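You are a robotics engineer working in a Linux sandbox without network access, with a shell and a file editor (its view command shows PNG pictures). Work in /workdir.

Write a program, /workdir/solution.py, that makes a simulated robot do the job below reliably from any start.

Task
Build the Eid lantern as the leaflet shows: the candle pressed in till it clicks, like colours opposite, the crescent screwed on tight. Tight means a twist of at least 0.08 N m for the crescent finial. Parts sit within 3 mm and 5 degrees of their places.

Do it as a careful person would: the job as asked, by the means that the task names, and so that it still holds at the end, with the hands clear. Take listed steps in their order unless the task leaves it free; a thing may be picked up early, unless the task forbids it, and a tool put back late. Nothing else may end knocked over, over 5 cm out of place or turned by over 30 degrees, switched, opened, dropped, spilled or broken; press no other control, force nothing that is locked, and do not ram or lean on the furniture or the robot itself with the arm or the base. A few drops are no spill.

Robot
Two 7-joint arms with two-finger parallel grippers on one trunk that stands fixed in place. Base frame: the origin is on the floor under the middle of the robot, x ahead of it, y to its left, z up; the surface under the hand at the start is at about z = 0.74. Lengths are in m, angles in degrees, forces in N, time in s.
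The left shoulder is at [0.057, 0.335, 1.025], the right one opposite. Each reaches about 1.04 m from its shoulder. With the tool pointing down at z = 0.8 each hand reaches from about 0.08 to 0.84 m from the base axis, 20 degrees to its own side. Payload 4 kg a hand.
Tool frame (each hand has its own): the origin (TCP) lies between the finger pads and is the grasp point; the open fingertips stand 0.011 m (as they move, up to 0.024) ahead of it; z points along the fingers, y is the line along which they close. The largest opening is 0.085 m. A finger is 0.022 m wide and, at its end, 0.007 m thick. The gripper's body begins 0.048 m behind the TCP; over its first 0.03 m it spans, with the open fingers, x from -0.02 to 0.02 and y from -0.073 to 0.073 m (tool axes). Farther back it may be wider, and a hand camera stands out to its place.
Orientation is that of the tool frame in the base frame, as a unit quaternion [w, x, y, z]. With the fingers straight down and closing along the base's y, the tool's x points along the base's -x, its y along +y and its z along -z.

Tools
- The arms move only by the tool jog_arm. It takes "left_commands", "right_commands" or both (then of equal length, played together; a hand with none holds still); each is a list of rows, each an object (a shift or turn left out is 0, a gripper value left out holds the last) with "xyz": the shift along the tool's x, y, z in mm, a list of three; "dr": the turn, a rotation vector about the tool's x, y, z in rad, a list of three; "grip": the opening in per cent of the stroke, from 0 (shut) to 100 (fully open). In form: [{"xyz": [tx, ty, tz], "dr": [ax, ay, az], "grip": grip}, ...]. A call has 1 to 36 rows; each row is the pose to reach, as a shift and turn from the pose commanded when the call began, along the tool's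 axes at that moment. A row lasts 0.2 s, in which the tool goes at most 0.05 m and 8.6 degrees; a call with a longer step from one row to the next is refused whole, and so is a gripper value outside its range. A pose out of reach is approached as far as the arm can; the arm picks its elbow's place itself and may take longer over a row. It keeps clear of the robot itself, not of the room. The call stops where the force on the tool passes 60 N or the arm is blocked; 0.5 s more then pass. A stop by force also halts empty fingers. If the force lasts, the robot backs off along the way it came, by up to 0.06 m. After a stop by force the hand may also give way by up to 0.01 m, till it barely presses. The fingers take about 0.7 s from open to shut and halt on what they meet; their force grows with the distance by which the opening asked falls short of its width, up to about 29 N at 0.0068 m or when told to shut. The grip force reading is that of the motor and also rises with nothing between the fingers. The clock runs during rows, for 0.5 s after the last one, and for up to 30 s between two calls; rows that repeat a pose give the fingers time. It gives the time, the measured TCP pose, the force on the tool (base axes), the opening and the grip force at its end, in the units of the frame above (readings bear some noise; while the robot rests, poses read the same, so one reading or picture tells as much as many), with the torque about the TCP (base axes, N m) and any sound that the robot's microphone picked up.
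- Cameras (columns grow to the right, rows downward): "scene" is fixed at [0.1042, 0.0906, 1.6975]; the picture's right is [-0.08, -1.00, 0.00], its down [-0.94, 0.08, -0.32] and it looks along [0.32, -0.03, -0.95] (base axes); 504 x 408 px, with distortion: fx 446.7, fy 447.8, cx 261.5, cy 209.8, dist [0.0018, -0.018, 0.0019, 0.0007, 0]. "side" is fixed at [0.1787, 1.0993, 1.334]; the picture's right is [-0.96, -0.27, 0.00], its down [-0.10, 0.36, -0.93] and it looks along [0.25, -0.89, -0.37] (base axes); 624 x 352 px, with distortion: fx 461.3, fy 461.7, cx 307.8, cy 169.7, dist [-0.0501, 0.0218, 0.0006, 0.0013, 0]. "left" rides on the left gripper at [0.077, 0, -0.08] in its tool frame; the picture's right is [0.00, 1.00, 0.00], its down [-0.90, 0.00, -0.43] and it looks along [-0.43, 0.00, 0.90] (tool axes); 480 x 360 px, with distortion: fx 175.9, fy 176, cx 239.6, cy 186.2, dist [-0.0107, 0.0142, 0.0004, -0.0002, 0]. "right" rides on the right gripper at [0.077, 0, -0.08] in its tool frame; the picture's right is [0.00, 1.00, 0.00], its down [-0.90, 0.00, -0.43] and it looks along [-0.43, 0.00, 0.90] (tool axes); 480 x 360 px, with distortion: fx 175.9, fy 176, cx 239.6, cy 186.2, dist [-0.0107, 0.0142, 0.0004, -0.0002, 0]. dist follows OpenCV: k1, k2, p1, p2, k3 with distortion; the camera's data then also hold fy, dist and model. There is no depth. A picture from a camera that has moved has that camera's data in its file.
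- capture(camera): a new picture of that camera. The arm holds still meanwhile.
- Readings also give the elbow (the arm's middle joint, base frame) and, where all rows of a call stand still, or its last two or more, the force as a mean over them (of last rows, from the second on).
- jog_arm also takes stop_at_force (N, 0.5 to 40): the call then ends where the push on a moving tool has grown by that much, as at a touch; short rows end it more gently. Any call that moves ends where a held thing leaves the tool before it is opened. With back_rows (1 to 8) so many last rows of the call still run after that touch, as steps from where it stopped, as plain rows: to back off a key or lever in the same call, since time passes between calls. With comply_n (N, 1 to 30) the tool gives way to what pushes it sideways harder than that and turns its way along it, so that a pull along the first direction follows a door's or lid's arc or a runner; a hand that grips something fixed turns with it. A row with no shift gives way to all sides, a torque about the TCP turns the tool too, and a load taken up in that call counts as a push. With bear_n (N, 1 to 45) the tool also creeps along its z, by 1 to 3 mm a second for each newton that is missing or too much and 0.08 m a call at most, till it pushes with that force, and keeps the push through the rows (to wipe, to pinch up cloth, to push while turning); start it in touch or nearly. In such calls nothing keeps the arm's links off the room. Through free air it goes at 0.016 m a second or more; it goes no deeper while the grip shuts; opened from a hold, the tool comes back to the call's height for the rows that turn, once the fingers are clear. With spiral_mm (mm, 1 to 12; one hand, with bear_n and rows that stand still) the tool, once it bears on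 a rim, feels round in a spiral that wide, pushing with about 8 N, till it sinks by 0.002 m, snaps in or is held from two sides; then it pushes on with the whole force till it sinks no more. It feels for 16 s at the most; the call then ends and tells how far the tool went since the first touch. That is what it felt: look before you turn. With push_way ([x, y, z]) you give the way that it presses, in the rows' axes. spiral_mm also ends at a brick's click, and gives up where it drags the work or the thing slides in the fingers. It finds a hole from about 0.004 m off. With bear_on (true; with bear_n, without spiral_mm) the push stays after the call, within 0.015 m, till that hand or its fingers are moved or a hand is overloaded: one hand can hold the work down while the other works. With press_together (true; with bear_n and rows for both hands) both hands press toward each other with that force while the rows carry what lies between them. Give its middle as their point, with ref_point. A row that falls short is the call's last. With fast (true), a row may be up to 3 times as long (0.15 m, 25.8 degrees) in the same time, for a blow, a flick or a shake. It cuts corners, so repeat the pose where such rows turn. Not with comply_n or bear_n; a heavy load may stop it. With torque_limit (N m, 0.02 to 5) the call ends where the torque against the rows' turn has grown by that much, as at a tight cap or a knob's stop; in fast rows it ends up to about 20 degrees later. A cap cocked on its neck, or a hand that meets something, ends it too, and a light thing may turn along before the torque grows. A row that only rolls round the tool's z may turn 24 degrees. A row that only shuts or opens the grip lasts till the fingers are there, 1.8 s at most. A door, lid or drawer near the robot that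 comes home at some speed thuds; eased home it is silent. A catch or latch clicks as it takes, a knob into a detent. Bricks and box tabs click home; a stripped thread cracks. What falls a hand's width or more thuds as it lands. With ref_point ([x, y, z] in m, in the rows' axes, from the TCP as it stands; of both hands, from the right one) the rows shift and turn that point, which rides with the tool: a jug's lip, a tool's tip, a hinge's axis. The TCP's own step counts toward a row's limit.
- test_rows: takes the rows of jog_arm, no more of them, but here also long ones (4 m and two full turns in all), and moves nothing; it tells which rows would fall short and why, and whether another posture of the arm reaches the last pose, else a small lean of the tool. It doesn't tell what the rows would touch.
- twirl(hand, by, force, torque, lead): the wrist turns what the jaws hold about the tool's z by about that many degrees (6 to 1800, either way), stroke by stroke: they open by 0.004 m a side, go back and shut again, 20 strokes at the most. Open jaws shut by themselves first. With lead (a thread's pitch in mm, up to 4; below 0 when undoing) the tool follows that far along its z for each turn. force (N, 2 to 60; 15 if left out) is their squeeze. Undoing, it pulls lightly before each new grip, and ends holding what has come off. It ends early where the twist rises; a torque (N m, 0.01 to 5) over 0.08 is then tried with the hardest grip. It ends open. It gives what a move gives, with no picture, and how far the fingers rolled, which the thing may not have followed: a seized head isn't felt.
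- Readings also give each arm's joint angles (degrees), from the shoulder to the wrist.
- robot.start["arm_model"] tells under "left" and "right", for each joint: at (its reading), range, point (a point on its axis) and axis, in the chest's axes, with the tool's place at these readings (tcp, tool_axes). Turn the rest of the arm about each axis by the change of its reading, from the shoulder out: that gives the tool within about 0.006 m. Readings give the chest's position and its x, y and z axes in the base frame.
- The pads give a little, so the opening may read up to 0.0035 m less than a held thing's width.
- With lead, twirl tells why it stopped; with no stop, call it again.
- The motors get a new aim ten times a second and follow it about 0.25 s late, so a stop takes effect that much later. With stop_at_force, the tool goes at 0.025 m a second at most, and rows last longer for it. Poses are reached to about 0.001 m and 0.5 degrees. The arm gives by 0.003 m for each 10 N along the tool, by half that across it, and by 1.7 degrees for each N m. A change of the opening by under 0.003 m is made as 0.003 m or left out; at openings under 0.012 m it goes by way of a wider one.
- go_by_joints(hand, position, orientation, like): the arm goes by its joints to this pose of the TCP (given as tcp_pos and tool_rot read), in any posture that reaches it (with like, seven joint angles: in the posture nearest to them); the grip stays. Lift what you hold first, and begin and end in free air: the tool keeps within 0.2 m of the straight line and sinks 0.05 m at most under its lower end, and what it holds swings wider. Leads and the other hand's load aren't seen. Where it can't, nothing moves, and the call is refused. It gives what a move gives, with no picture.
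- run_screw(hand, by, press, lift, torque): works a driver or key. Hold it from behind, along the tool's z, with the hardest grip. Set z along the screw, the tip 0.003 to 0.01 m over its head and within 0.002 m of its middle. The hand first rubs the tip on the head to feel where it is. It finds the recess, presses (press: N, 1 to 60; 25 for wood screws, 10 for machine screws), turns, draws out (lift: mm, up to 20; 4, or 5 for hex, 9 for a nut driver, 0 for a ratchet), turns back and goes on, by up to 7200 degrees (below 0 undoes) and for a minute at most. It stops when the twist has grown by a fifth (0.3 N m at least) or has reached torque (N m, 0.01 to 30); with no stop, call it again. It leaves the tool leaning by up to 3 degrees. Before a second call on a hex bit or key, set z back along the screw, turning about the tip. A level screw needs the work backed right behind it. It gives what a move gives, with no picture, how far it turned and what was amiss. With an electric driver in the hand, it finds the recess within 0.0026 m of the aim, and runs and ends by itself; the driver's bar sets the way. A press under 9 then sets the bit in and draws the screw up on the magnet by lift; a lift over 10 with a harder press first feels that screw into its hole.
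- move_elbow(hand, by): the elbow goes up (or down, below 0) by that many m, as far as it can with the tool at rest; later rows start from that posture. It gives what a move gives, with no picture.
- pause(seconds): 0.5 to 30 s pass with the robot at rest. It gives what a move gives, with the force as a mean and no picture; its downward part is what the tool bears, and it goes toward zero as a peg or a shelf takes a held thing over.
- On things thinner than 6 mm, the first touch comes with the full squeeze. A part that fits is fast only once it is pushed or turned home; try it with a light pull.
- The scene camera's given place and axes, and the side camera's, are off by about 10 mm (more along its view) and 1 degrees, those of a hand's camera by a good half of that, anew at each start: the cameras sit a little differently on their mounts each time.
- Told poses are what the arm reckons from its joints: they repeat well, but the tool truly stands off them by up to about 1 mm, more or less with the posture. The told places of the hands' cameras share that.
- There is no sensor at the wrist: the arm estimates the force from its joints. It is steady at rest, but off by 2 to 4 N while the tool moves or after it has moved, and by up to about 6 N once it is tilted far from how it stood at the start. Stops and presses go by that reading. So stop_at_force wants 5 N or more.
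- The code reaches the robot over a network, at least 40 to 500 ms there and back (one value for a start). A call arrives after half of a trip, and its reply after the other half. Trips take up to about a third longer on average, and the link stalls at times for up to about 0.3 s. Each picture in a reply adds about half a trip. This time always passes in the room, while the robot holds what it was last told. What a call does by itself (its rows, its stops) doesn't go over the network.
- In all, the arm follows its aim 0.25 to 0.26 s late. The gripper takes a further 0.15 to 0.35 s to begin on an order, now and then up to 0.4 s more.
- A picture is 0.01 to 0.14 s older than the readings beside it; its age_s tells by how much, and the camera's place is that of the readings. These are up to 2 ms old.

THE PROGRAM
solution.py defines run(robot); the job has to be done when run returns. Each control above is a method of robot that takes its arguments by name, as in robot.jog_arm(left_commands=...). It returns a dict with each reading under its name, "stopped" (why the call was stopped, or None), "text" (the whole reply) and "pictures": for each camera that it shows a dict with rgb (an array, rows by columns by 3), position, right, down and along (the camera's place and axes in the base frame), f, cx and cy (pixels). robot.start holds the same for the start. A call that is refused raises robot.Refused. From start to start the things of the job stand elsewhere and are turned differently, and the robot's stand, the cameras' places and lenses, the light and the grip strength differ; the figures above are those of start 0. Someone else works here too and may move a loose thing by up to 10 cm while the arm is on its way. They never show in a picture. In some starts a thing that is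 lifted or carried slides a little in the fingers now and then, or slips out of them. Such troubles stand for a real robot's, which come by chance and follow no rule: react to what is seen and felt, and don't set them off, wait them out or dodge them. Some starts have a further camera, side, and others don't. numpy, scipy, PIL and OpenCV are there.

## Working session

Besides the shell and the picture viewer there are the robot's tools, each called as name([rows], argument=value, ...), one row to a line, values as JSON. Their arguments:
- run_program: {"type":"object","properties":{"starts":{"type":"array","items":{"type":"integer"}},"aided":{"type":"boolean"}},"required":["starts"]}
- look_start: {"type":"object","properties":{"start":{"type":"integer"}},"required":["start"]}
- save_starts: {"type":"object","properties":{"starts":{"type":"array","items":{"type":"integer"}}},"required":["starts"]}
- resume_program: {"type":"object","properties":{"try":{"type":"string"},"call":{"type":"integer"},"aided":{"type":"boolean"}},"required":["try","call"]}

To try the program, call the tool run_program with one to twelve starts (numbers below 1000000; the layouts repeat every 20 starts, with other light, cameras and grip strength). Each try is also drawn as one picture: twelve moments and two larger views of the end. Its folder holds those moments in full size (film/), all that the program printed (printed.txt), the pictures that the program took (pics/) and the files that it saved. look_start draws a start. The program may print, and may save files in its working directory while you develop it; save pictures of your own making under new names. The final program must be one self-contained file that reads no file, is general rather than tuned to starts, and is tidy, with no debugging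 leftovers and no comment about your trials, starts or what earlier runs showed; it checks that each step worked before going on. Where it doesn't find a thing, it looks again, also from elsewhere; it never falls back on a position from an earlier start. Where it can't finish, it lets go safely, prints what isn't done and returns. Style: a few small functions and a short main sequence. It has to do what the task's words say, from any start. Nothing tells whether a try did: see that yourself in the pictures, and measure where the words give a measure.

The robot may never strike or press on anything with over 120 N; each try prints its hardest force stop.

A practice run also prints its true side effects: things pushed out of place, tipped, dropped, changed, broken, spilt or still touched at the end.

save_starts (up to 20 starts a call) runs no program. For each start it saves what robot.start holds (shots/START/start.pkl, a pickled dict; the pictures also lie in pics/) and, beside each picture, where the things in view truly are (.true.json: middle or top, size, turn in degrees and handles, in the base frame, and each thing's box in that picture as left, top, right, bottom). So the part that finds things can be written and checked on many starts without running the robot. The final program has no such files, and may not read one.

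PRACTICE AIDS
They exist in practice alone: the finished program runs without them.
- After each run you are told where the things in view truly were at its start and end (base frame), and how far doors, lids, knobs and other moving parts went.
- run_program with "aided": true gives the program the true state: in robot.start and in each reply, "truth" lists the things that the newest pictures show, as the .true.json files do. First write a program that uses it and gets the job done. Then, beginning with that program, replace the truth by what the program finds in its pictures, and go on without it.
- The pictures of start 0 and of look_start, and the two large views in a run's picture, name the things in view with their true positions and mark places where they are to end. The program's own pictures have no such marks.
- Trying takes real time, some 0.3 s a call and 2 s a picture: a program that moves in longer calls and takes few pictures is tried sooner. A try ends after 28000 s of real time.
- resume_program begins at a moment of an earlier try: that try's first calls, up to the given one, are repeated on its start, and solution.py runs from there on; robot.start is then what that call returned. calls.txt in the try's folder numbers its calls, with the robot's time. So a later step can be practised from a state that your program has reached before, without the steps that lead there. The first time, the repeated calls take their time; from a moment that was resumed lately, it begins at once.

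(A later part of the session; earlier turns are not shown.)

```bash
cd /workdir && cat src/c_vision.py
```

```text
# ---------------------------------------------------------------- finding shapes in pictures

class View:
    """A picture as maps of colour strength, with the camera's pose (corrected by its mount's error)."""

    def __init__(self, picture, mount=np.eye(4), origin=np.eye(4), screens=np.empty((0, 4, 4))):
        self.lens, self.screens, self.things = picture, screens, []
        self.told = np.eye(4)
        self.told[:3, :3] = Rotation.from_matrix(np.c_[picture['right'], picture['down'], picture['along']]).as_matrix()
        self.told[:3, 3] = picture['position']
        self.pose = inverse(origin) @ self.told @ mount
        r, g, b = cv2.split(cv2.GaussianBlur(np.float32(picture['rgb']), (0, 0), 0.6))
        self.maps = np.vstack([
            (g - r) / 20,                                        # GREEN
            (r - g) / 12 + 1,                                    # NOT_GREEN
            np.maximum(g - 1.4 * b, -3) / 14,                    # GOLD
            (r - b) / 30,                                        # WARM
            (np.minimum(r, b) - 0.5 * np.maximum(r, g)) / 22 - 0.8,  # WHITE
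            2.5 - (r + g + b) / 60,                              # DARK
            (r - 1.7 * g) / 15,                                  # RED
            (b - r) / 15,                                        # BLUE
            np.min([g - b - 1.1 * (r - g), 1.5 * b - 0.6 * g, r - g], 0) / 10,  # STRAW
            30 - 4 * np.log(r + g + b + 30)])                    # SHADE

    def pixels(self, points):
        """Pixels of points given in the camera's frame, and whether each lies in the picture."""
        lens, (height, width) = self.lens, self.lens['rgb'].shape[:2]
        k1, k2, p1, p2, k3 = map(float, lens.get('dist', np.zeros(5)))
        depth = np.maximum(points[..., 2], 1e-3)
        x, y = np.clip(points[..., 0] / depth, -2, 2), np.clip(points[..., 1] / depth, -2, 2)
        r = x * x + y * y
        stretch = 1 + r * (k1 + r * (k2 + r * k3))
        u = lens['cx'] + lens['f'] * (x * stretch + 2 * p1 * x * y + p2 * (r + 2 * x * x))
        v = lens['cy'] + lens.get('fy', lens['f']) * (y * stretch + 2 * p2 * x * y + p1 * (r + 2 * y * y))
        return u, v, (u > 1) & (u < width - 2) & (v > 1) & (v < height - 4) & (r < 3.2)

    def colour(self, colour, points):
        """Strength of a colour at points given in the camera's frame; 0 outside the picture."""
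        u, v, inside = self.pixels(points)
        u, v = np.atleast_2d(np.float32(u), np.float32(v + colour * len(self.lens['rgb'])))
        return np.where(inside, cv2.remap(self.maps, u, v, cv2.INTER_LINEAR).reshape(inside.shape), np.nan)

    def bare(self, shape, pose):
        """The shape with those edges blanked that known things hide."""
        shape = shape.copy()
        shape[hidden(self.pose[:3, 3], apply(pose, shape[:, :3]), self.screens), 3:6] = 0
        return shape

    def without(self, boxes):
        """This view with all that it shows of these boxes painted out."""
        view, mask = copy(self), np.zeros(self.lens['rgb'].shape[:2], np.uint8)
        for one in boxes:
            u, v, _ = self.pixels(apply(inverse(self.pose) @ one, CUBE))
            cv2.fillConvexPoly(mask, cv2.convexHull(np.int32(np.c_[u, v])), 1)
        view.maps = np.where(np.tile(mask, (SHADE + 1, 1)), np.nan, self.maps)
        return view

    def outline(self, shape, poses):
        """Per pose: the edge points, a step of one pixel outward from each, and their shares of the outline."""
        poses = np.float32(inverse(self.pose) @ poses)
        point, tangent, one, other = (shape[:, k:k + 3] @ poses[..., :3, :3].swapaxes(-1, -2) for k in (0, 3, 6, 9))
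        point = point + poses[..., None, :3, 3]
        across = np.cross(tangent, unit(point))
        front, back = (one * point).sum(-1) < 0, (other * point).sum(-1) < 0
        solid = (shape[:, 6:9] * shape[:, 9:12]).sum(-1) > -0.99
        share = np.linalg.norm(across, axis=-1) * ((front != back) & (front | solid))
        outward = np.sign((across * (one + other)).sum(-1, keepdims=True))
        return point, unit(across) * outward * point[..., 2:] / self.lens['f'], share

    def match(self, shape, poses, slack=0.0):
        """Per pose: how well the picture shows the shape's outline, give or take slack, from about 0 to 1."""
        point, across, share = self.outline(shape, poses)
        reach = np.maximum(1.5, slack * self.lens['f'] / np.maximum(point[..., 2:], 0.05))
        inner, outer = (self.colour(shape[:, 12], point + way * reach * across) for way in (-1, 1))
        step = np.minimum(inner - outer, np.maximum(2 * inner, 0))
        return (np.tanh(np.nan_to_num(step)) * share).sum(-1) / (share.sum(-1) + 0.03 * len(shape))

    def edges(self, shape, pose, reach):
        """Edge points of the shape, each with the plane through the camera in which the picture shows it."""
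        point, across, share = self.outline(shape, pose)
        offsets = np.arange(-reach - 1, reach + 1.1, 0.25)
        profile = self.colour(shape[:, 12:], point[:, None] + offsets[:, None] * across[:, None])
        drop, offsets = np.nan_to_num(profile[:, :-8] - profile[:, 8:]), offsets[4:-4]
        strength = drop.max(1)
        peak = np.maximum(drop - 0.7 * strength[:, None], 0) * (abs(offsets - offsets[drop.argmax(1), None]) < 1.6)
        offset = peak @ offsets / (peak.sum(1) + 1e-9)
        plane = unit(across - offset[:, None] * point * (across ** 2).sum(1, keepdims=True) / (point ** 2).sum(1, keepdims=True))
        plane *= (np.tanh(strength) * np.sqrt(share) / (np.linalg.norm(across, axis=1) + 1e-9))[:, None]
        found = (share > 0) & (strength > 0.3) & (abs(offset) < reach - 0.4)
        return shape[found, :3], plane[found]


def misfit(edges, pose):
    """Distances in pixels between found edges and a shape at this pose in the camera's frame."""
    points, planes = edges
    return (apply(pose, points) * planes).sum(1)


def nudge(amounts):
    return frame(*amounts[:3] / 1000, *amounts[3:])


def refine(shape, views, pose, spread, reaches=(5, 3, 2, 2)):
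    """Fits the pose to the pictures; spread is how far (mm, degrees) it may be off along and about its own axes."""
    spread, amounts = np.array(spread, float), np.zeros(6)
    sights = [(view, view.bare(shape, pose)) for view in views]
    for reach in reaches:
        found = [(inverse(view.pose), view.edges(seen, pose @ nudge(amounts * spread), reach)) for view, seen in sights]
        def residuals(a):
            moved = pose @ nudge(a * spread)
            return np.concatenate([misfit(edges, camera @ moved) for camera, edges in found] + [0.4 * a])
        amounts = least_squares(residuals, amounts, loss='cauchy', f_scale=0.2 * reach, max_nfev=25).x
    pose = pose @ nudge(amounts * spread)
    return pose, np.mean([view.match(seen, pose) for view, seen in sights])


def play(pose, lift=0.0, tilt=0.0):
    """The spread of a thing at rest: free to shift and turn on its support, and by so much to rise and tilt."""
    vertical = abs(pose[2, :3]) > 0.7
    return np.r_[np.where(vertical, lift, 6), np.where(vertical, 8, tilt)[::-1]]


def best(shape, views, poses, slack, count):
    scores = [sum(view.match(shape, poses[k:k + 500], slack) for view in views) for k in range(0, len(poses), 500)]
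    return poses[np.argsort(-np.concatenate(scores + [[]]))[:count]]


def search(part, view, spots):
    """The part's likeliest pose and its match, over all the ways it can rest on these spots."""
    colour, (point, *_) = part.telltale
    shakes = np.array([frame(x, y, 0, yaw) for x, y, yaw in itertools.product((-0.0014, 0, 0.0014), (-0.0014, 0, 0.0014), (-5, 0, 5))])
    found = [(None, 0.0)]
    for rests in part.rests:
        points = (rests @ np.r_[point, 1])[:, None, :3]
        bare = spots[~hidden(view.pose[:3, 3], spots + points[0] * UP, view.screens)]
        ways, places = np.nonzero(view.colour(colour, apply(inverse(view.pose), bare + points)) > 0.6) if len(bare) else ([], [])
        poses = rests[ways]
        poses[:, :3, 3] += bare[places]
        poses = best(part.shape, [view], best(part.shape[::5], [view], poses, 0.0025, 1500), 0.0025, 40)
        poses = np.repeat(poses, len(shakes), 0)
        shake = np.tile(shakes, (len(poses) // len(shakes), 1, 1))
        poses[:, :3, :3] = shake[:, :3, :3] @ poses[:, :3, :3]
        poses[:, :3, 3] += shake[:, :3, 3]
        found += [refine(part.shape, [view], pose, play(pose), (3, 2, 2)) for pose in best(part.shape, [view], poses, 0, 1)]
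    return max(found, key=lambda f: f[1])


def shaken(poses, pivot, shift, turn):
    """The poses, each shifted and turned about a point of its own by a chance amount."""
    moves = np.tile(np.eye(4), (len(poses), 1, 1))
    moves[:, :3, :3] = Rotation.from_rotvec(CHANCE.normal(0, turn, (len(poses), 3))).as_matrix()
    moves[:, :3, 3] = pivot - moves[:, :3, :3] @ pivot + CHANCE.normal(0, shift, (len(poses), 3))
    return poses @ moves


def tumble(part, views, space):
    """The part's likeliest poses within a box, with their matches, however it may have come to lie."""
    (colour, points), middle = part.telltale, part.boxes[0, :3, 3]
    def in_sight(points):
        return ~np.all([hidden(view.pose[:3, 3], points, view.screens) for view in views], 0)
    cloud = apply(space, CHANCE.uniform(-1, 1, (200, 3000, 3)))
    strengths = [view.without(view.things).colour(colour, apply(inverse(view.pose), cloud)) for view in views]
    strengths = np.sort(np.clip(np.nan_to_num(strengths), 0, 2.5), 0)
    showing = strengths[-2] > max(0.55, 0.6 * strengths[-2].max())
    cloud = cloud[showing][np.argsort(-strengths.sum(0)[showing] * CHANCE.uniform(0.8, 1, showing.sum()))[:10000]]
    cloud = cloud[in_sight(cloud)][:2000]
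    if not len(cloud):
        return []
    poses = shaken(np.tile(np.eye(4), (30000, 1, 1)), middle, 0, 10)
    poses[:, :3, 3] = CHANCE.choice(cloud, len(poses)) - (poses[:, :3, :3] @ CHANCE.choice(points, len(poses))[..., None])[..., 0]
    size = np.linalg.norm(part.shape[:, :3] - middle, axis=1).max()
    flip = frame(*middle, roll=180) @ frame(*-middle)
    for slack in (0.006, 0.005, 0.004, 0.003, 0.002, 0.001):
        bulk = poses @ part.boxes[0]
        poses = poses[(bottom(bulk) > TABLE - 0.01 - slack) & in_sight(bulk[:, :3, 3])]
        poses = best(part.shape[::5 if slack > 0.0035 else 2], views, poses, slack, 300)
        poses = np.vstack([poses, poses @ flip, shaken(np.repeat(poses, 12, 0), middle, slack / 2, 1.5 * slack / size)])
    found, slides = [], np.array([frame(z=z) for z in np.arange(-0.04, 0.041, 0.002)])
    for pose, turn in itertools.product(best(part.shape, views, poses, 0, 1), (np.eye(4), flip)):
        pair = sorted(views, key=lambda view: -view.match(part.shape, pose))[:2]
        pose = refine(part.shape, pair, pose @ turn, (3, 3, 3, 5, 5, 5))[0]
        found.append(refine(part.shape, pair, best(part.shape, pair, pose @ slides, 0, 1)[0], (3, 3, 3, 5, 5, 5)))
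    return found


def calibrate(views, sightings, base):
    """The error of a hand camera's mount and the base's pose that best explain several views of the base."""
    found = [(view.told, view.edges(PLINTH, seen, 2)) for view, seen in zip(views, sightings)]
    def poses(a):
        return nudge(a[:6]), base @ nudge(np.r_[a[6:10], 0, 0])
    def residuals(a):
        mount, pose = poses(a)
        prior = a * [0.1, 0.1, 0.1, 0.5, 0.5, 0.5, 0.01, 0.01, 1.0, 0.01]
        return np.concatenate([misfit(edges, inverse(told @ mount) @ pose) for told, edges in found] + [prior])
    amounts = least_squares(residuals, np.zeros(10)).x
    fit = least_squares(residuals, amounts, loss='soft_l1', f_scale=0.5)
    return *poses(fit.x), np.median(abs(fit.fun))
```

```bash
cd /workdir && cat src/d_hand.py src/e_find.py
```

```text
# ---------------------------------------------------------------- the hands
# A hand's pose is that of its TCP with z pointing up the arm and x away from the camera.

FLIP = np.diag([-1.0, 1, -1, 1])  # between a hand's frame and its tool frame
EYE = np.array([-0.077, 0, 0.08])
POSTURE = [-45, 10, -25, 105, 4, 69, 140]  # the joints of a parked arm, elbow up
ROOM = 0.018  # how much wider than a part the fingers open


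def hand_boxes(opening):
    opening = np.clip(opening, 0, 0.085)
    half, tip = 500 * opening, 1000 * fingertip(opening)
    finger = np.vstack([box(22, 9, -tip, 12 - tip, y=half + 4.5), box(22, 14, 12 - tip, 36 - tip, y=half + 7),
                        box(28, 30, 36 - tip, 66 - tip, y=half + 15)])
    return np.vstack([finger, frame(yaw=180) @ finger, box(40, 146, 48, 110), box(95, 76, 75, 160, 8),
                      box(65, 36, 68, 135, -72), box(96, 96, 150, 360)])


class Hand:
    """One arm with its gripper, its camera and what it holds."""

    def __init__(self, job, side):
        self.job, self.side, self.sign = job, side, 1 if side == 'left' else -1
        self.origin, self.mount = frame(0.48), np.eye(4)  # the bench frame as this arm reckons it; the camera's error
        self.rest = frame(0.36, 0.47 * self.sign, 1.02, 60 * self.sign)  # where it parks, in the robot's frame
        self.part = self.held = self.width = self.home = None

    def other(self):
        return self.job.hands[self.side == 'left']

    def read(self, name):
        return self.job.readings[f'{self.side}_{name}']

    def pose(self):
        told = frame(*self.read('tcp_pos'))
        told[:3, :3] = Rotation.from_quat(np.roll(self.read('tool_rot'), -1)).as_matrix()
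        return inverse(self.origin) @ told @ FLIP

    def numbers(self, pose):
        """Place, yaw, pitch and roll, with the yaw as the wrist can turn to it."""
        yaw, pitch, roll = Rotation.from_matrix(pose[:3, :3]).as_euler('ZYX', degrees=True)
        middle = 130 * self.sign
        return np.r_[pose[:3, 3], middle + (yaw - middle + 180) % 360 - 180, pitch, roll]

    def between(self, poses, stride=1):
        """Poses a row apart (or so many rows) on the way through these poses."""
        way = []
        for a, b in zip(map(self.numbers, poses), map(self.numbers, poses[1:])):
            rows = max(np.linalg.norm(b[:3] - a[:3]) / 0.04, abs(b[3:] - a[3:]).sum() / 7.5, 1e-6) / stride
            way += [frame(*numbers) for numbers in np.linspace(a, b, int(np.ceil(rows)) + 1)[1:]]
        return np.array(way)

    def rows(self, poses):
        moves = FLIP @ inverse(self.pose()) @ poses @ FLIP
        return {f'{self.side}_commands': [
            {'xyz': (1000 * move[:3, 3]).tolist(), 'dr': Rotation.from_matrix(move[:3, :3]).as_rotvec().tolist()}
            for move in moves]}

    def comfort(self, pose):
        """How far the pose lies within the arm's reach and the wrist's turn, on the scale of a clearance."""
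        span = np.linalg.norm(apply(self.origin @ pose, 0.31 * UP) - (0.057, 0.335 * self.sign, 1.025))
        return min((span - 0.25) / 3, (0.725 - span) / 3, (145 - abs(self.numbers(pose)[3] - 130 * self.sign)) / 2000)

    def bounds(self):
        """What the hand must keep clear of besides the parts: the leaflet, the table's far ends, the robot's stand."""
        return np.vstack([KEEP_OUT, inverse(self.origin) @ box(320, 1000, 780, 910)])

    def helper(self):
        """The bulk of the other hand, if that is holding a part out."""
        return [self.other().pose() @ hand_boxes(self.other().width)] if self.other().part else []

    def reaches(self, poses):
        rows = self.rows(self.between([self.pose(), *poses], 7))
        return 'fall short' not in self.job.call('test_rows', **rows)['text']

    def route(self, start, end):
        """The lowest way up, across and down that keeps the hand and its load clear of everything."""
        bulk = hand_boxes(self.read('opening'))
        if self.part:
            bulk = np.vstack([bulk, self.held @ self.part.boxes])
        others = np.vstack([self.job.things(self.part), self.bounds(), *self.helper(), CUSHION])
        for height in np.arange(0.85, 1.2, 0.02):
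            way = [raised(pose, max(height - pose[2, 3], 0)) for pose in (start, end)]
            if all(gap(pose @ bulk, others) > 0.02 for pose in [way[0], *self.between(way)]):
                return [*way, end]
        raise Missed(f'the {self.side} hand has no free way')

    def go(self, *poses):
        way = self.between([self.pose(), *poses])
        for k in range(0, len(way), 36):
            stopped = self.job.call('jog_arm', **self.rows(way[k:k + 36]))['stopped']
            error = self.numbers(self.pose()) - self.numbers(way[k:k + 36][-1])
            if stopped or np.linalg.norm(error[:3]) > 0.012 or abs(error[3:]).max() > 4:
                note('short', error * [1000, 1000, 1000, 1, 1, 1], way[k:k + 36][-1], self.read('joint angles'))
                raise Missed(f'the {self.side} arm stopped short ({stopped})')

    def feel(self, pose, force, step=0.02):
        """Moves toward the pose, so far with each row, until it meets the force."""
        return self.job.call('jog_arm', **self.rows(self.between([self.pose(), pose], step / 0.04)[:36]), stop_at_force=force)

    def travel(self, pose):
        self.job.make_way(self)
        self.go(*self.route(self.pose(), pose))

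    def park(self):
        self.go(*self.route(self.pose(), inverse(self.origin) @ self.rest))

    def unwind(self):
        """Parks the arm in the posture from which the wrist can turn as far as all later moves count on."""
        high = raised(self.rest, 0.07)
        self.go(frame(*high[:3, 3] - self.read('tcp_pos')) @ self.pose())
        quaternion = np.roll(Rotation.from_matrix((high @ FLIP)[:3, :3]).as_quat(), 1)
        self.job.call('go_by_joints', hand=self.side, position=high[:3, 3].tolist(), orientation=quaternion.tolist(), like=POSTURE)

    def open(self, width):
        self.job.call('jog_arm', **{f'{self.side}_commands': [{'grip': min(100, width / 0.00085)}]})

    def holds(self):
        return abs(self.read('opening') - self.width) < min(0.004, 0.6 * self.width)

    def above(self, target):
        return (self.pose() @ self.held)[2, 3] - target[2, 3]

    def look(self, part=None):
        """A picture in which to look for the part."""
        picture = self.job.call('capture', camera=self.side)['pictures'][self.side]
        fingers = self.pose() @ hand_boxes(self.read('opening') + 0.004)
        return self.job.screened(View(picture, self.mount, self.origin, fingers), part)


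class Job:
    """The robot, its latest readings and the parts."""

    def __init__(self, robot):
        self.robot, self.readings = robot, dict(robot.start)
        self.hands, self.busy = [Hand(self, 'left'), Hand(self, 'right')], None
        self.base = frame(z=FLOOR)
        self.candle, post, pane, self.roof, self.finial = kit()
        self.posts = [replace(post, pose=pose) for pose in POST_RACK]
        self.panes = [replace(pane, pose=pose) for pose in PANE_RACK]
        self.parts = [self.candle, *self.posts, *self.panes, self.roof, self.finial]

    def call(self, name, **arguments):
        try:
            reply = getattr(self.robot, name)(**arguments)
        except self.robot.Refused as refusal:
            raise Missed(f'{name} was refused: {refusal}')
        self.readings.update(reply)
        return reply

    def things(self, but=None):
        return np.vstack([part.pose @ part.boxes for part in self.parts if part is not but and part.pose is not None])

    def screened(self, view, part):
        """The view as it serves to look for the part, which all else that is known may hide."""
        view = copy(view)
        view.things = self.things(part)
        view.screens = np.vstack([view.screens[:10], GROUND, view.things])
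        return view

    def untwinned(self, views, part):
        """The views with the other parts that look like this one painted out."""
        twins = [twin for twin in self.parts if twin.shape is part.shape and twin is not part and twin.pose is not None]
        return [self.screened(view, part).without([twin.pose @ swollen(twin.boxes, 0.002)[0] for twin in twins]) for view in views]

    def make_way(self, hand):
        if self.busy not in (None, hand) and not self.busy.part:
            self.busy.park()
        self.busy = hand


# ---------------------------------------------------------------- finding the base and the parts

LOOKOUTS = [(-0.08, 0, 20), (-0.08, -0.22, 20), (-0.08, 0.22, 20), (-0.1, 0.14, 90), (-0.1, -0.14, 90),
            (0.07, -0.1, 180), (0.07, 0.1, 180), (-0.04, -0.24, 180), (-0.04, 0.24, 180)]
BENCH = (0, 0, 0.28, 0.45)  # its middle, and how far it goes to either side


def facing(point, reach, yaw, pitch=0, roll=0, off=(15, 0)):
    """The hand's pose whose camera sees the point at this distance, so many degrees off its middle."""
    sight = frame(pitch=off[0], roll=-off[1])[:3, :3] @ (0.43, 0, -0.9)
    return frame(*point, yaw, pitch, roll) @ frame(*(-reach * sight - EYE))


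def find_base(job):
    """Sets the bench frame roughly, from a picture taken high above."""
    base = replace(job.roof, shape=BASE, telltale=(GREEN, [(0.035, 0, 0)]), rests=[frame(yaw=-30) @ turns(6, 61)])
    for (x, y), hand in itertools.product([(0, 0), (-0.05, 0.1), (-0.05, -0.1)], job.hands):
        hand.travel(frame(x, y, 1.04, 20 * hand.sign))
        view = hand.look()
        view.screens = view.screens[:6]
        places = spots(-0.02, 0, 0.18, 0.25) * (1, 1, 0) + FLOOR * UP
        pose, score = search(base, view, places)
        if score > 0.3:
            pose, score = refine(BASE, [view], pose, (5, 5, 5, 2, 2, 2))
        note('base', hand.side, score, pose)
        if score > 0.6:
            origin = hand.origin @ frame(pose[0, 3], pose[1, 3], 0, np.degrees(np.arctan2(pose[1, 0], pose[0, 0])))
            job.hands[0].origin = job.hands[1].origin = origin
            return
    raise Missed('the base is not to be seen')


def tune(hand):
    """Looks at the base from all round, to learn the camera's true mount and the bench frame; gives the views."""
    shifts = np.array([frame(x, y, FLOOR) for x, y, _ in spots(0, 0, 0.025, 0.025, 0.002)])
    views, sightings = [], []
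    for reach, yaw, pitch, roll, off in [(0.30, 5, 0, 0, (15, 0)), (0.16, 5, 0, 0, (15, 0)), (0.22, 60, -15, 0, (10, 20)),
                                         (0.24, 90, 20, 0, (20, -15)), (0.17, 180, 0, 0, (15, 0)),
                                         (0.28, 180, 0, 0, (30, 0)), (0.22, 90, 0, 20, (5, 0))]:
        pose = facing(FLOOR * UP, reach, yaw * hand.sign, pitch, roll * hand.sign, off)
        if hand.comfort(pose) > 0:
            hand.travel(pose)
            view = hand.look()
            view.screens = view.screens[:6]
            seen, score = refine(BASE, [view], best(BASE, [view], shifts, 0.002, 1)[0], (5, 5, 5, 2, 2, 2))
            note('cal', score)
            if score > 0.55:
                views.append(view)
                sightings.append(seen)
    if len(views) < 5:
        raise Missed(f'the {hand.side} camera does not show the base well enough')
    hand.mount, base, residual = calibrate(views, sightings, raised(hand.origin, FLOOR))
    hand.origin = raised(base, -FLOOR)
    note('tuned', residual, hand.mount, hand.origin)
    if residual > 0.5:
        raise Missed(f'the views of the {hand.side} camera do not agree')


def sort_panes(job):
    """Tells the panes in the rack by their colour, and puts the red ones before the blue ones."""
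    hand, window = job.hands[1], np.mgrid[-0.016:0.017:0.004, 0:1, 0.04:0.081:0.004].reshape(3, -1).T
    for x, yaw in [(-0.07, -15), (0.03, -165), (-0.12, -30)]:
        hand.travel(frame(x, -0.2, 0.96, yaw))
        view = hand.look()
        redness = []
        for pane in job.panes:
            points = apply(pane.pose, window)
            points = apply(inverse(view.pose), points[~hidden(view.pose[:3, 3], points, view.screens)])
            redness.append(np.sum(view.colour(RED, points) > 1) - np.sum(view.colour(BLUE, points) > 1) if len(points) else 0)
        note('colours', np.array(redness))
        if sorted(np.sign(redness) * (np.abs(redness) > 8)) == [-1, -1, 1, 1]:
            for pane, red in zip(job.panes, np.array(redness) > 0):
                pane.name, pane.shape = ('red pane', PANES[RED]) if red else ('blue pane', PANES[BLUE])
            job.parts[5:9] = sorted(job.panes, key=lambda pane: pane.name != 'red pane')
            return
    raise Missed('two red and two blue panes are not to be seen in the rack')


def survey(job, parts, area=BENCH):
    """Looks over an area for loose parts, from more places if one does not show."""
    found, pictures = {part: (None, part.sure - 0.05) for part in parts}, []
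    places, space = spots(*area), frame(*area[:2], TABLE + 0.095) @ np.diag([*area[2:], 0.095, 1])
    lookouts = sorted(LOOKOUTS, key=lambda lookout: (abs(np.subtract(lookout[:2], area[:2])) > area[2:]).any())
    for k, (x, y, yaw) in enumerate(lookouts):
        wanted = [part for part in parts if found[part][1] < (0.68 if k < 3 else 0.45)]
        if not wanted:
            break
        hand = job.hands[int(y < 0)] if y else job.busy
        hand.travel(frame(x + CHANCE.uniform(-0.01, 0.01), y, 1.01, yaw * hand.sign))
        pictures.append(hand.look())
        for part in wanted:
            views = job.untwinned(pictures, part)
            guesses = [search(part, views[-1].without(swollen(views[-1].things, 0.002)), places[part.may_be_at(places)])]
            note('survey', k, part.name, *guesses[0][::-1])
            if k in (2, 4, 6, 8) and max(guesses[0][1], found[part][1]) < 0.5:
                guesses += [guess for guess in tumble(part, views, space) if part.may_be_at((guess[0] @ part.boxes)[:1, :3, 3])]
                note('survey tumble', *max(guesses, key=lambda f: f[1])[::-1])
            found[part] = max([found[part], *guesses], key=lambda f: f[1])
    for part in parts:
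        part.pose = found[part][0]


def viewpoints(job, hand, part):
    """Pairs of poses from which the hand sees the part from two sides, the best first."""
    points, faces = apply(part.pose, part.shape[:, :3]), part.shape[:, 6:9] @ part.pose[:3, :3].T
    things, bulk = np.vstack([job.things(part), GROUND]), hand_boxes(hand.read('opening'))
    others = np.vstack([job.things(), hand.bounds(), CUSHION])
    def merit(pose):
        eye = apply(pose, EYE)
        if hand.comfort(pose) < 0.003 or gap(pose @ bulk, others) < 0.02:
            return 0
        showing = np.maximum((faces * unit(eye - points)).sum(1), 0) * ~hidden(eye, points, things)
        return showing.mean() / np.linalg.norm(eye - points.mean(0)) ** 0.7
    pairs = [[frame(*points.mean(0), yaw * hand.sign) @ frame(0.06, side * 0.45 * (rise + 0.08), rise) for side in (-1, 1)]
             for yaw in range(15, 250, 25) for rise in (0.11, 0.16, 0.21)]
    merits = np.array([min(map(merit, pair)) for pair in pairs]) * CHANCE.uniform(0.85, 1, len(pairs))
    return [pairs[k] for k in np.argsort(-merits) if merits[k] > 0]


def look_round(job, part):
    """Two views of the part, by the hand on its side if that can."""
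    y = part.pose[1, 3]
    for hand in sorted(job.hands, key=lambda hand: -hand.sign * y - 0.06 * (hand is job.busy)):
        for pair in viewpoints(job, hand, part)[:4]:
            job.make_way(hand)
            pair.sort(key=lambda pose: distance(pose, hand.pose()))
            if hand.reaches([*hand.route(hand.pose(), pair[0]), *hand.route(*pair)]):
                views = []
                for pose in pair:
                    hand.travel(pose)
                    views.append(hand.look(part))
                return views
    raise Missed(f'there is no view of the {part.name}')


def inspect(job, part):
    """Measures the part near where it was last seen; gives the views if it is still there, and else what they tell of its pose."""
    views, upright, before = look_round(job, part), lean(part.pose) < 20, part.middle()
    if upright and abs(before[:2]).max() < 0.05:
        found = [refine(part.shape, views, raised(part.pose, by), (1, 1, 3, 8 if part is job.finial else 1, 0, 0)) for by in (0, 0.006)]
    elif upright and part in job.posts + job.panes:
        found = [refine(part.shape, views, part.pose, (0.7, 0.7, 0, 0.1, 0, 0))]
    else:
        guesses = [search(replace(part, rests=[rests]), view, spots(*before[:2], 0.03, 0.03))[0] for rests in part.rests[:2] for view in views]
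        found = [refine(part.shape, views, pose, play(pose)) for pose in guesses if pose is not None]
        found = [(pose, score - 0.1 * (gap(pose @ part.boxes, GROUND) < -0.003)) for pose, score in found]
        pose = max([*found, refine(part.shape, views, part.pose, play(part.pose))], key=lambda f: f[1])[0]
        tilted, score = refine(part.shape, views, pose, play(pose, 4, 6))
        note('tilted', score, tilted)
        found.append((tilted, score - 0.06))
    if part.mishandled or max(score for _, score in found) < part.sure + 0.1:
        nearby = frame(*before) @ box(180, 180, -80, 80)[0]
        found += [(pose, score - 0.06) for pose, score in tumble(part, job.untwinned(views, part), nearby)]
        note('tumble', np.array([100 * f[1] for f in found]), found[-1][0])
    part.pose, score = max(found, key=lambda f: f[1])
    note('inspect', part.name, score, part.pose, truth=part)
    moved = np.linalg.norm(part.middle() - before) > 0.02
    if score < part.sure:
        part.pose = part.pose if moved and score > 0.1 and not part.blanks else None
        part.blanks += (before,)
    elif not moved:
        part.blanks, part.whereabouts = (), part.middle()[:2]
        return views


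def locate(job, part):
    """Finds and measures the part, wherever it has got to; gives two close views of it."""
    for k in range(8):
        if part.pose is None:
            survey(job, [part], (*part.whereabouts, 0.16, 0.16) if len(part.whereabouts) and k < 3 else BENCH)
        if part.pose is not None and (views := inspect(job, part)):
            return views
    raise Stuck(f'the {part.name} is not to be found')


def check_neighbours(job, part, views):
    """Measures anew the parts round a fallen one that no longer show where they were."""
    for other in [other for other in job.parts if other is not part and other.pose is not None]:
        if aside(other.pose, job.base) > 0.065 and np.linalg.norm(other.middle() - part.middle()) < 0.16:
            score = refine(other.shape, [job.screened(view, other) for view in views], other.pose, play(other.pose) / 6)[1]
            note('neighbour', other.name, score, other.pose)
            if score < other.sure + 0.05:
                before, other.mishandled = other.pose, True
                inspect(job, other)
                other.pose = before if other.pose is None else other.pose
```

```bash
cd /workdir && cat src/f_task.py
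```

```text
# ---------------------------------------------------------------- handling the parts

PROBES = np.vstack([(0, 0), arc(0.002, end=300, count=6), (0, 0), arc(0.0035, start=30, end=330, count=6)])


def ease(hand, part, pose, opening, *obstacles):
    """The room that the hand has at a pose and behind it, counting in the arm's reach; below 0 if it has none."""
    way = np.array([backed(pose, by) for by in (0, 0.03, 0.06, 0.1)])
    room = min(hand.comfort(way[0]), hand.comfort(way[2]), 0.015)
    if room > 0:
        bulk = way[:, None] @ hand_boxes(opening)
        room = min(room, 5 * gap(bulk[0], GROUND), gap(bulk, np.vstack([hand.job.things(part), hand.bounds(), *obstacles])))
    return room


def plans(hands, part, holds, targets):
    """Hands, grips and targets with which the part can be moved, the roomiest first."""
    def effort(hand, pose):
        return 1e-4 * min(lean(pose), 25) + 1e-5 * abs(hand.numbers(pose)[3] - 130 * hand.sign) - 0.004 * hand.sign * pose[1, 3]
    holds = [(grip, width) for grip, width in holds if lean(part.pose @ grip) < 55
             and all(distance(part.pose @ grip, snag) > 0.01 for snag in part.snags[-3:])]
    found = []
    for hand in hands:
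        picks = [(ease(hand, part, part.pose @ grip, width + ROOM, *hand.helper()), effort(hand, part.pose @ grip), grip, width)
                 for grip, width in holds]
        for room, cost, grip, width in sorted(picks, key=lambda pick: pick[1] - pick[0])[:6]:
            for target in targets if room > 0 else []:
                least = min(room, ease(hand, part, target @ grip, width + ROOM)) if lean(target @ grip) < 75 else 0
                if least > 0:
                    found.append((cost + effort(hand, target @ grip) - least, least, hand, grip, width, target))
    return [plan[1:] for plan in sorted(found, key=lambda plan: plan[0])]


def pick(hand, part, grip, width):
    """Grips the part, once a last look has shown that it is still there."""
    pose = part.pose @ grip
    hand.travel(backed(pose, 0.06))
    hand.open(width + ROOM)
    if hand.feel(pose, 8)['stopped']:
        part.snags += (pose,)
        raise Missed(f'something is in the way of the {part.name}')
    if part.marks is not None and not hand.other().part:
        seen, score = refine(part.shape, [hand.look(part)], part.pose, play(part.pose) / 8)
        note('at grip', score, inverse(part.pose) @ seen)
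        if score < 0.25 or distance(seen, part.pose) > 0.003:
            raise Missed(f'the {part.name} has moved')
        part.pose = seen
    hand.part, hand.held, hand.width, hand.home = part, inverse(grip), width, part.pose
    hand.held[[0, 2], 3] = (inverse(hand.pose()) @ part.pose)[[0, 2], 3]
    hand.open(0)
    note('gripped', hand.read('opening'), grip @ hand.held)
    if not hand.holds():
        part.snags += (pose,)
        raise Missed(f'the fingers missed the {part.name}')
    if hand.other().part:
        hand.home = hand.other().home
        let_go(hand.other())
        hand.other().go(hand.other().pose() @ frame(z=0.08))
        hand.other().park()


def check_hold(hand):
    """Sees whether the part is still in the fingers and how it sits there; gives the view and the match."""
    part, view, pose = hand.part, hand.look(hand.part), hand.pose() @ hand.held
    if not hand.holds():
        raise Missed(f'the {part.name} has slipped out')
    view.screens, spread = view.screens[:10], np.r_[0.7 * (abs(hand.held[1, :3]) > 0.7), 0, 0, 0]
    if part.marks is None:
        pose, score = refine(FRAME, [view], pose, spread, (3, 2, 2))
    else:
        slides = np.array([pose @ frame(z=-by) for by in np.arange(-0.008, 0.02, 0.0005)])
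        slid = best(view.bare(part.marks, pose), [view], slides, 0, 1)[0]
        if part.shape is ROOF:
            spread = (1.5, 1.5, 1, 1, 0, 0)
        elif part.shape is FINIAL and distance(slid, pose) < 0.0025:
            slid, spread = pose, (1.5, 1.5, 0, 1, 0, 0)
        pose = refine(part.shape, [view], slid, spread, (3, 2, 2))[0]
        score = view.match(part.marks, pose)
    note('hold', score, inverse(hand.pose() @ hand.held) @ pose, truth=part)
    if score > 0.25:
        hand.held = inverse(hand.pose()) @ pose
    part.pose = hand.pose() @ hand.held
    return view, score


def lower(hand, target, height, force, step=0.02):
    """Lowers the held part, without turning it, to a height over the target or until it meets the force."""
    shift = (raised(target, height) - hand.pose() @ hand.held)[:3, 3]
    reply = hand.feel(frame(*shift) @ hand.pose(), force, step)
    note('lower', height * 1000, inverse(target) @ hand.pose() @ hand.held, bool(reply['stopped']), 'snap' in reply['text'], hand.read('contact_force'), truth=hand.part)
    return reply


def sight_base(job, view):
    """Measures the base anew, by its posts too once they stand, or by the roof once that hides it."""
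    part, view = job.busy.part, job.screened(view, job.roof)
    shape, pose = (ROOF, job.roof.pose) if part is job.finial else (POSTED if part in job.panes else PLINTH, job.base)
    seen, score = refine(shape, [view], pose, (0.5, 0.5, 0, 0.3, 0, 0), (3, 2, 2))
    note('base now', score, raised(seen @ inverse(pose) @ job.base, -FLOOR))
    if score > 0.3:
        shift = seen @ inverse(pose)
        job.base = shift @ job.base
        for other in job.parts:
            if other is not part and other.pose is not None and aside(other.pose, job.base) < 0.065:
                other.pose = shift @ other.pose


def enter(hand, target, depth):
    """Brings the held part past the rim over a place in the jig, feeling round for it; gives that place as last seen."""
    job, place, rim = hand.job, inverse(hand.job.base) @ target, depth
    if depth < 0.05 and aside(hand.pose() @ hand.held, target) < 0.004 and hand.above(target) < rim - 0.002:
        return target
    hand.travel(raised(target @ inverse(hand.held), depth + 0.025))
    view, _ = check_hold(hand)
    if hand.part is not job.roof and np.linalg.norm(place[:2, 3]) < 0.1:
        sight_base(job, view)
    target, clear = job.base @ place, depth + 0.004
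    for x, y in PROBES:
        aim = frame(x, y) @ target
        if not lower(hand, aim, clear, 6)['stopped']:
            lower(hand, aim, depth - 0.005, 6, 0.001)
        if not hand.holds():
            break
        if hand.above(target) < rim - 0.002:
            return target
        rim, clear = np.clip(hand.above(target), rim, depth + 0.002), hand.above(target) + 0.004
        note('RIM')
    raise Missed(f'the {hand.part.name} does not go in')


def insert(hand, target):
    """Presses the held part into its seat; tells whether it was felt to go home."""
    part, target = hand.part, enter(hand, target, hand.part.depth)
    for force in (part.push, part.push + 5, part.push + 10):
        if hand.above(target) > 0.02:
            lower(hand, target, 0.01, force)
        clicked = 'snap' in lower(hand, target, -0.001 * force, force, 0.002)['text']
        if hand.above(target) > 0.002:
            check_hold(hand)
        if hand.holds() and hand.above(target) < 0.002 and (clicked or part is not hand.job.candle):
            return True
        note('PUSH AGAIN')
    return False


def set_down(hand, target):
    lower(hand, enter(hand, target, 0.016), -0.005, 6, 0.002)


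def let_go(hand):
    part, pose = hand.part, hand.pose() @ hand.held
    if hand.holds():
        part.pose = pose
    elif aside(pose, part.pose) > 0.04:
        part.pose = None
    part.whereabouts = hand.pose()[:2, 3]
    hand.open(hand.width + ROOM)
    hand.part = None


def put_back(hand):
    """Frees the hand after a mishap: what it still holds goes back, or else onto free ground, or else straight down."""
    part, grip = hand.part, inverse(hand.held)
    if hand.holds():
        places = [hand.home, *free_ground(hand.job, part, frame(z=-bottom(part.boxes).min()), [(grip, hand.width)])]
        for place in [place for place in places if ease(hand, part, place @ grip, hand.width + ROOM) > 0][:2]:
            with suppress(Missed):
                set_down(hand, place)
                break
        else:
            hand.feel(raised(hand.pose(), -0.25 * hand.holds()), 6)
    let_go(hand)


def take(hands, part, holds, targets):
    """Picks the part up in a way that can bring it to one of the targets; gives the hand and that target."""
    for room, hand, grip, width, target in plans(hands, part, holds, targets)[:12]:
        hand.job.make_way(hand)
        start, end = part.pose @ grip, target @ grip
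        clear = max(start[2, 3] + 0.06, end[2, 3] + part.depth + 0.025)
        way = [*hand.route(hand.pose(), backed(start, 0.06)), start]
        if not hand.other().part:
            way += [raised(start, clear - start[2, 3]), raised(end, clear - end[2, 3]), end]
        if hand.reaches(way):
            note('plan', part.name, hand.side, room * 1000, width, start, end)
            pick(hand, part, grip, width)
            return hand, target
    return None, None


def free_ground(job, part, rest, holds):
    """Ways to put the part down on the board with much room round it, and with room for one of these grips."""
    others = np.vstack([job.things(part), GROUND[2:]])
    places = [frame(*spot) for spot in spots(-0.12, 0, 0.03, 0.2, 0.04)]
    places.sort(key=lambda place: -min(gap(place @ part.boxes, others), 0.09) + 0.05 * abs(place[1, 3]))
    return [target for place in places[:4] for target in place @ turns(30) @ rest
            if any(lean(target @ grip) < 55 and ease(hand, part, target @ grip, width + ROOM) > 0.01
                   for hand in job.hands for grip, width in holds)]


def move_aside(job, part, holds, targets):
    """Sets the part down at one of the targets; gives the hand that did it, if one could."""
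    hand, target = take(job.hands, part, holds, targets)
    if hand:
        set_down(hand, target)
        let_go(hand)
    return hand


def stand_up(job, part):
    return move_aside(job, part, part.righting, free_ground(job, part, frame(), part.grips))


def hand_over(job, part, targets):
    """Picks up a part that has fallen over and passes it to the other hand; gives that hand and its target."""
    for hand in sorted(job.hands, key=lambda hand: -hand.sign * part.pose[1, 3]):
        meeting = inverse(hand.origin) @ frame(0.38, 0.04 * hand.sign, 0.95, 90 - 90 * hand.sign, roll=45)
        if (meeting := take([hand], part, part.righting, meeting @ part.alike)[1]) is None:
            continue
        hand.travel(meeting @ inverse(hand.held))
        view, pose, clamped = hand.look(part), hand.pose() @ hand.held, abs(hand.held[1, :3]) > 0.7
        view.screens = view.screens[:10]
        seen, score = refine(part.shape, [view], pose, np.r_[np.where(clamped, 0.5, 3), 2 * clamped[::-1]])
        note('held out', score, inverse(pose) @ seen, truth=part)
        part.pose = seen if score > part.sure else pose
        crosswise = [(grip, width) for grip, width in part.grips if abs(grip[:3, 1] @ hand.held[1, :3]) < 0.5]
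        taker, target = take([hand.other()], part, crosswise, targets)
        if not taker or check_hold(taker)[1] < 0.25:
            raise Missed(f'the {part.name} cannot be handed over')
        return taker, target
    return None, None


def lay_out(job, part):
    """Lays the part on free ground, turned so that it can be righted from there."""
    targets = free_ground(job, part, part.rests[0][0], part.righting)
    if part in job.panes:
        slants = [(frame(roll=45), 0.037), (frame(roll=-45), 0.037), (frame(yaw=45), 0.027), (frame(yaw=-45), 0.027)]
        targets += [raised(target @ frame(z=0.051) @ slant @ frame(z=-0.051), rise) for target in targets[::5] for slant, rise in slants]
    if hand := move_aside(job, part, part.shifting, [target @ turn for target in targets for turn in part.alike]):
        hand.go(hand.pose() @ frame(z=0.05))
    return hand


def ways_out(job, part):
    """Level directions and lengths by which the part can slide to more room, the best first."""
    bulk, walls = part.pose @ part.boxes, np.vstack([job.things(part), KEEP_OUT, GROUND[2:]])
    others = np.vstack([walls, GROUND[:2]])
    tightest, found = min(gap(bulk, others), 0) - 0.002, []
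    for way in turns(20)[:, :3, 0]:
        lengths = list(itertools.takewhile(lambda by: gap(frame(*by * way) @ bulk, others) > tightest, np.arange(0.01, 0.11, 0.01)))
        merits = [min(gap(frame(*by * way) @ bulk, walls), 0.06) + 0.02 * by for by in lengths]
        if len(lengths) > 1:
            found.append((max(merits) + CHANCE.uniform(0, 0.02), way, max(lengths[np.argmax(merits)], 0.02)))
    return [way[1:] for way in sorted(found, key=lambda way: -way[0])]


def strokes(part, way, length):
    """Rows of poses in which the shut fingers skim the ground and push the part's middle this way."""
    bulk, fingers = part.pose @ part.boxes, hand_boxes(0)
    behind = part.middle() - way * (abs(way @ bulk[0, :3, :3]).sum() + 0.018)
    for (pitch, roll), level, yaw in itertools.product([(0, 0), (0, 20), (0, -20), (-20, 0), (20, 0)], (TABLE, BOARD, RACK, FLOOR), range(0, 360, 30)):
        start = frame(*behind, yaw + np.degrees(np.arctan2(way[1], way[0])), pitch, roll) @ frame(z=fingertip(0))
        start = raised(start, level + 0.0008 - bottom(start @ fingers).min())
        stroke = np.array([frame(*by * way) @ start for by in np.linspace(0, length + 0.018, 6)])
        if gap(stroke[:, None] @ fingers[[0, 3]], bulk) < -0.001 and gap(stroke[:, None] @ fingers[[0, 3]], GROUND) > 0:
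            yield stroke


def shove(job, part):
    """Pushes a part that no grip can reach toward more room."""
    for way, length in ways_out(job, part):
        for stroke, hand in itertools.product(strokes(part, way, length), sorted(job.hands, key=lambda hand: -hand.sign * part.middle()[1])):
            if all(ease(hand, part, pose, 0) > 0.003 for pose in stroke):
                job.make_way(hand)
                if hand.reaches([*hand.route(hand.pose(), backed(stroke[0], 0.06)), *stroke[::5]]):
                    note('shove', hand.side, way, length, stroke[0])
                    hand.open(0)
                    hand.travel(backed(stroke[0], 0.06))
                    hand.feel(stroke[0], 6)
                    hand.feel(frame(*(stroke[-1] - stroke[0])[:3, 3]) @ hand.pose(), 8)
                    note('shoved', inverse(stroke[-1]) @ hand.pose(), hand.read('contact_force'))
                    hand.go(frame(*-0.003 * way) @ backed(hand.pose(), 0.03))
                    part.pose = frame(*length * way) @ part.pose
                    return
    raise Missed(f'there is no way to move the {part.name}')


def screw(hand):
    """Turns the finial on its stud until the twist rises, and rises again at once on a new grip."""
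    start, wrist, rolled, tight = hand.pose(), hand.read('joint angles')[6], 0, 0
    for _ in range(9):
        reply = hand.job.call('twirl', hand=hand.side, by=720, force=15, torque=0.15, lead=1.0)
        note('twirl', reply['stopped'], reply.get('fingers rolled'), hand.pose(), truth=hand.job.finial)
        turned = abs(reply.get('fingers rolled', 0))
        rolled += turned
        tight = tight + 1 if 'twist' in (reply['stopped'] or '') and (turned < 40 or not tight) else 0
        back = hand.sign * (hand.read('joint angles')[6] - wrist)
        hand.job.call('jog_arm', **hand.rows([hand.pose() @ frame(yaw=yaw) for yaw in np.linspace(0, back, 16)]))
        hand.go(raised(start, -min(rolled / 360000, 0.006)))
        if tight == 2:
            return
    raise Missed('the finial does not come tight')


def seated(job, part, seat, views):
    """Whether the part sits in its seat; a pane that has missed its grooves does not, and splays its posts."""
    if aside(part.pose, seat) > 0.004 or abs(part.pose - seat)[2, 3] > 0.0025 or lean(part.pose) > 5:
        return False
    beside = [post.pose for post in job.posts if part in job.panes and aside(post.pose, seat) < 0.05]
    note('pins', np.array([100 * np.mean([view.match(PIN, pose, 0.002) for view in views]) for pose in beside]))
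    return all(np.mean([view.match(PIN, pose, 0.002) for view in views]) > 0.3 for pose in beside)


def try_to_fit(job, part, seat):
    """One attempt to bring the part from where it is to its seat; tells whether it is known to be there."""
    views = locate(job, part)
    if seated(job, part, job.base @ seat, views):
        return True
    if part.mishandled:
        check_neighbours(job, part, views)
    targets = job.base @ raised(seat, 0.006 * (part is job.finial)) @ part.alike
    small = part in (job.candle, job.finial)
    hand, target = take(job.hands, part, part.grips, targets)
    if not hand and not small:
        hand, target = hand_over(job, part, targets)
    if not hand:
        if not (small and stand_up(job, part) or lay_out(job, part)):
            shove(job, part)
        return False
    home = insert(hand, target)
    if part is job.finial:
        screw(hand)
    let_go(hand)
    part.pose = job.base @ seat @ max(part.alike, key=lambda turn: (job.base @ seat @ turn)[:3, 0] @ part.pose[:3, 0])
    return home and part not in (*job.panes, job.finial)


def fit(job, part, seat):
    for _ in range(20):
        try:
            if try_to_fit(job, part, seat):
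                return
        except Missed as miss:
            note('MISS', miss)
            part.mishandled = True
            for hand in sorted(job.hands, key=lambda hand: hand is not job.busy):
                if hand.part:
                    put_back(hand)
    raise Missed(f'the {part.name} could not be fitted')


def get_bearings(job):
    """Finds the base, tunes both cameras on it and looks where the parts are."""
    for tries_left in (2, 1, 0):
        try:
            find_base(job)
            for hand in job.hands:
                tune(hand)
            sort_panes(job)
            return survey(job, [job.roof, job.candle, job.finial])
        except Missed:
            if not tries_left:
                raise


def run(robot):
    job, fitted = Job(robot), 0
    try:
        for hand in job.hands:
            hand.unwind()
        get_bearings(job)
        for part, seat in zip(job.parts, SEATS):
            fit(job, part, seat)
            fitted += 1
        print('The lantern is built.')
    except Stuck as miss:
        print(f'Giving up, as {miss}. Not fitted:', ', '.join(part.name for part in job.parts[fitted:]))
    with suppress(Missed):
        job.make_way(None)
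```

```bash
cd /workdir && cat dev/vv.py dev/e_map.py dev/mk.py; ls dev; ls runs/034_start39 runs/034_start39/pics | head -40
```

```text
exec(open('/workdir/dev/vl.py').read())
def vload(run,n):
    d=load(glob.glob(f'/workdir/runs/{run}/v{n:03d}.pkl')[0]); return d,View(d['pic'],d['mount'],d['origin'],d['screens'])
SH={'candle':CANDLE,'post':POST,'red pane':PANES[RED],'blue pane':PANES[BLUE],'pane':PANES[RED],'roof':ROOF,'finial':FINIAL}
if __name__=='__main__' and len(sys.argv)>2 and 'vv.py' in sys.argv[0]:
    ims=[]
    for n in sys.argv[2:]:
        d,v=vload(sys.argv[1],int(n.rstrip('fn')))
        if d['part'] and not n.endswith('f'):
            P=d['pose']@d['held'] if d['held'] is not None else d['part_pose']
            ims.append(overlay(v,v.bare(SH[d['part']],P),P,360,n,pad=14,dots=not n.endswith('n')))
        else:
            im=np.ascontiguousarray(d['pic']['rgb'][::-1,::-1,::-1]); cv2.putText(im,n,(3,12),0,0.42,(0,255,255),1); ims.append(im)
    w=max(i.shape[1] for i in ims); sheet([cv2.copyMakeBorder(i,0,0,0,w-i.shape[1],0) for i in ims],min(len(ims),1900//w),'/workdir/v/m.png')
import sys; a=sys.argv[1:]; sys.argv=['x']
exec(open('/workdir/dev/vv.py').read().split("if __name__")[0])
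ims=[]
for s in a:
    run,n=s.split(':'); d,v=vload(run,int(n)); h=360
    ims.append(np.ascontiguousarray(d['pic']['rgb'][::-1,::-1,::-1]))
    for c in (STRAW,GOLD):
        m=v.maps[c*h:(c+1)*h][::-1,::-1]; ims.append(cv2.applyColorMap(np.uint8(np.clip((m+1)/5*255,0,255)),cv2.COLORMAP_TURBO))
sheet(ims,3,'/workdir/v/m.png')
import sys,re,glob
s=''.join(open(f).read() for f in sorted(glob.glob('/workdir/src/[a-z]_*.py')))
if 'final' in sys.argv:
    s=re.sub(r'^ *note\(.*\n','',s,flags=re.M)
else: s+=open('/workdir/dev/dbg.py').read()
for extra in sys.argv[1:]:
    if extra.endswith('.py'): s+=open(extra).read()
open('/workdir/solution.py','w').write(s); compile(s,'s','exec'); print(len(s.split('\n')),'lines')
cal.pkl
col.py
crop.py
dbg.py
e1.py
e2.py
e3.py
e4.py
e5.py
e6.py
e7.py
e8.py
e9.py
e_fin.py
e_map.py
e_pane.py
e_post.py
e_post2.py
e_roof.py
e_splay.py
e_srch.py
e_tum2.py
e_tum3.py
e_tum4.py
e_tumble.py
ends.py
h1.py
h2.py
l.sh
lg.sh
lib0.py
m1.py
meas.py
mk.py
mock.py
mont.py
res.sh
rk.py
src_old
sub.py
t1.py
t2.py
t3.py
t4.py
t5.py
t6.py
t7.py
t8.py
t9.py
t_cal.py
t_geo.py
tab.py
tab2.py
vl.py
vp.py
vv.py
x_cfg.py
x_drop.py
x_post.py
x_q.py
x_resume.py
x_track.py
runs/034_start39:
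calls.txt
film
film.png
log.txt
pics
printed.txt
solution.py
v001.pkl
v002.pkl
v003.pkl
v004.pkl
v005.pkl
v006.pkl
v007.pkl
v008.pkl
v009.pkl
v010.pkl
v011.pkl
v012.pkl
v013.pkl
v014.pkl
v015.pkl
v016.pkl
v017.pkl
v018.pkl
v019.pkl
v020.pkl
v021.pkl
v022.pkl
v023.pkl
v024.pkl
v025.pkl
v026.pkl
v027.pkl
v028.pkl
v029.pkl
v030.pkl
v031.pkl
v032.pkl
```

```bash
cd /workdir && python3 dev/vv.py 034_start39 2f 3f 5f 8f 9f 11f && ls -la v/m.png
```

```text
-rw-r--r-- 1 agent agent 1272227 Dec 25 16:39 v/m.png
```

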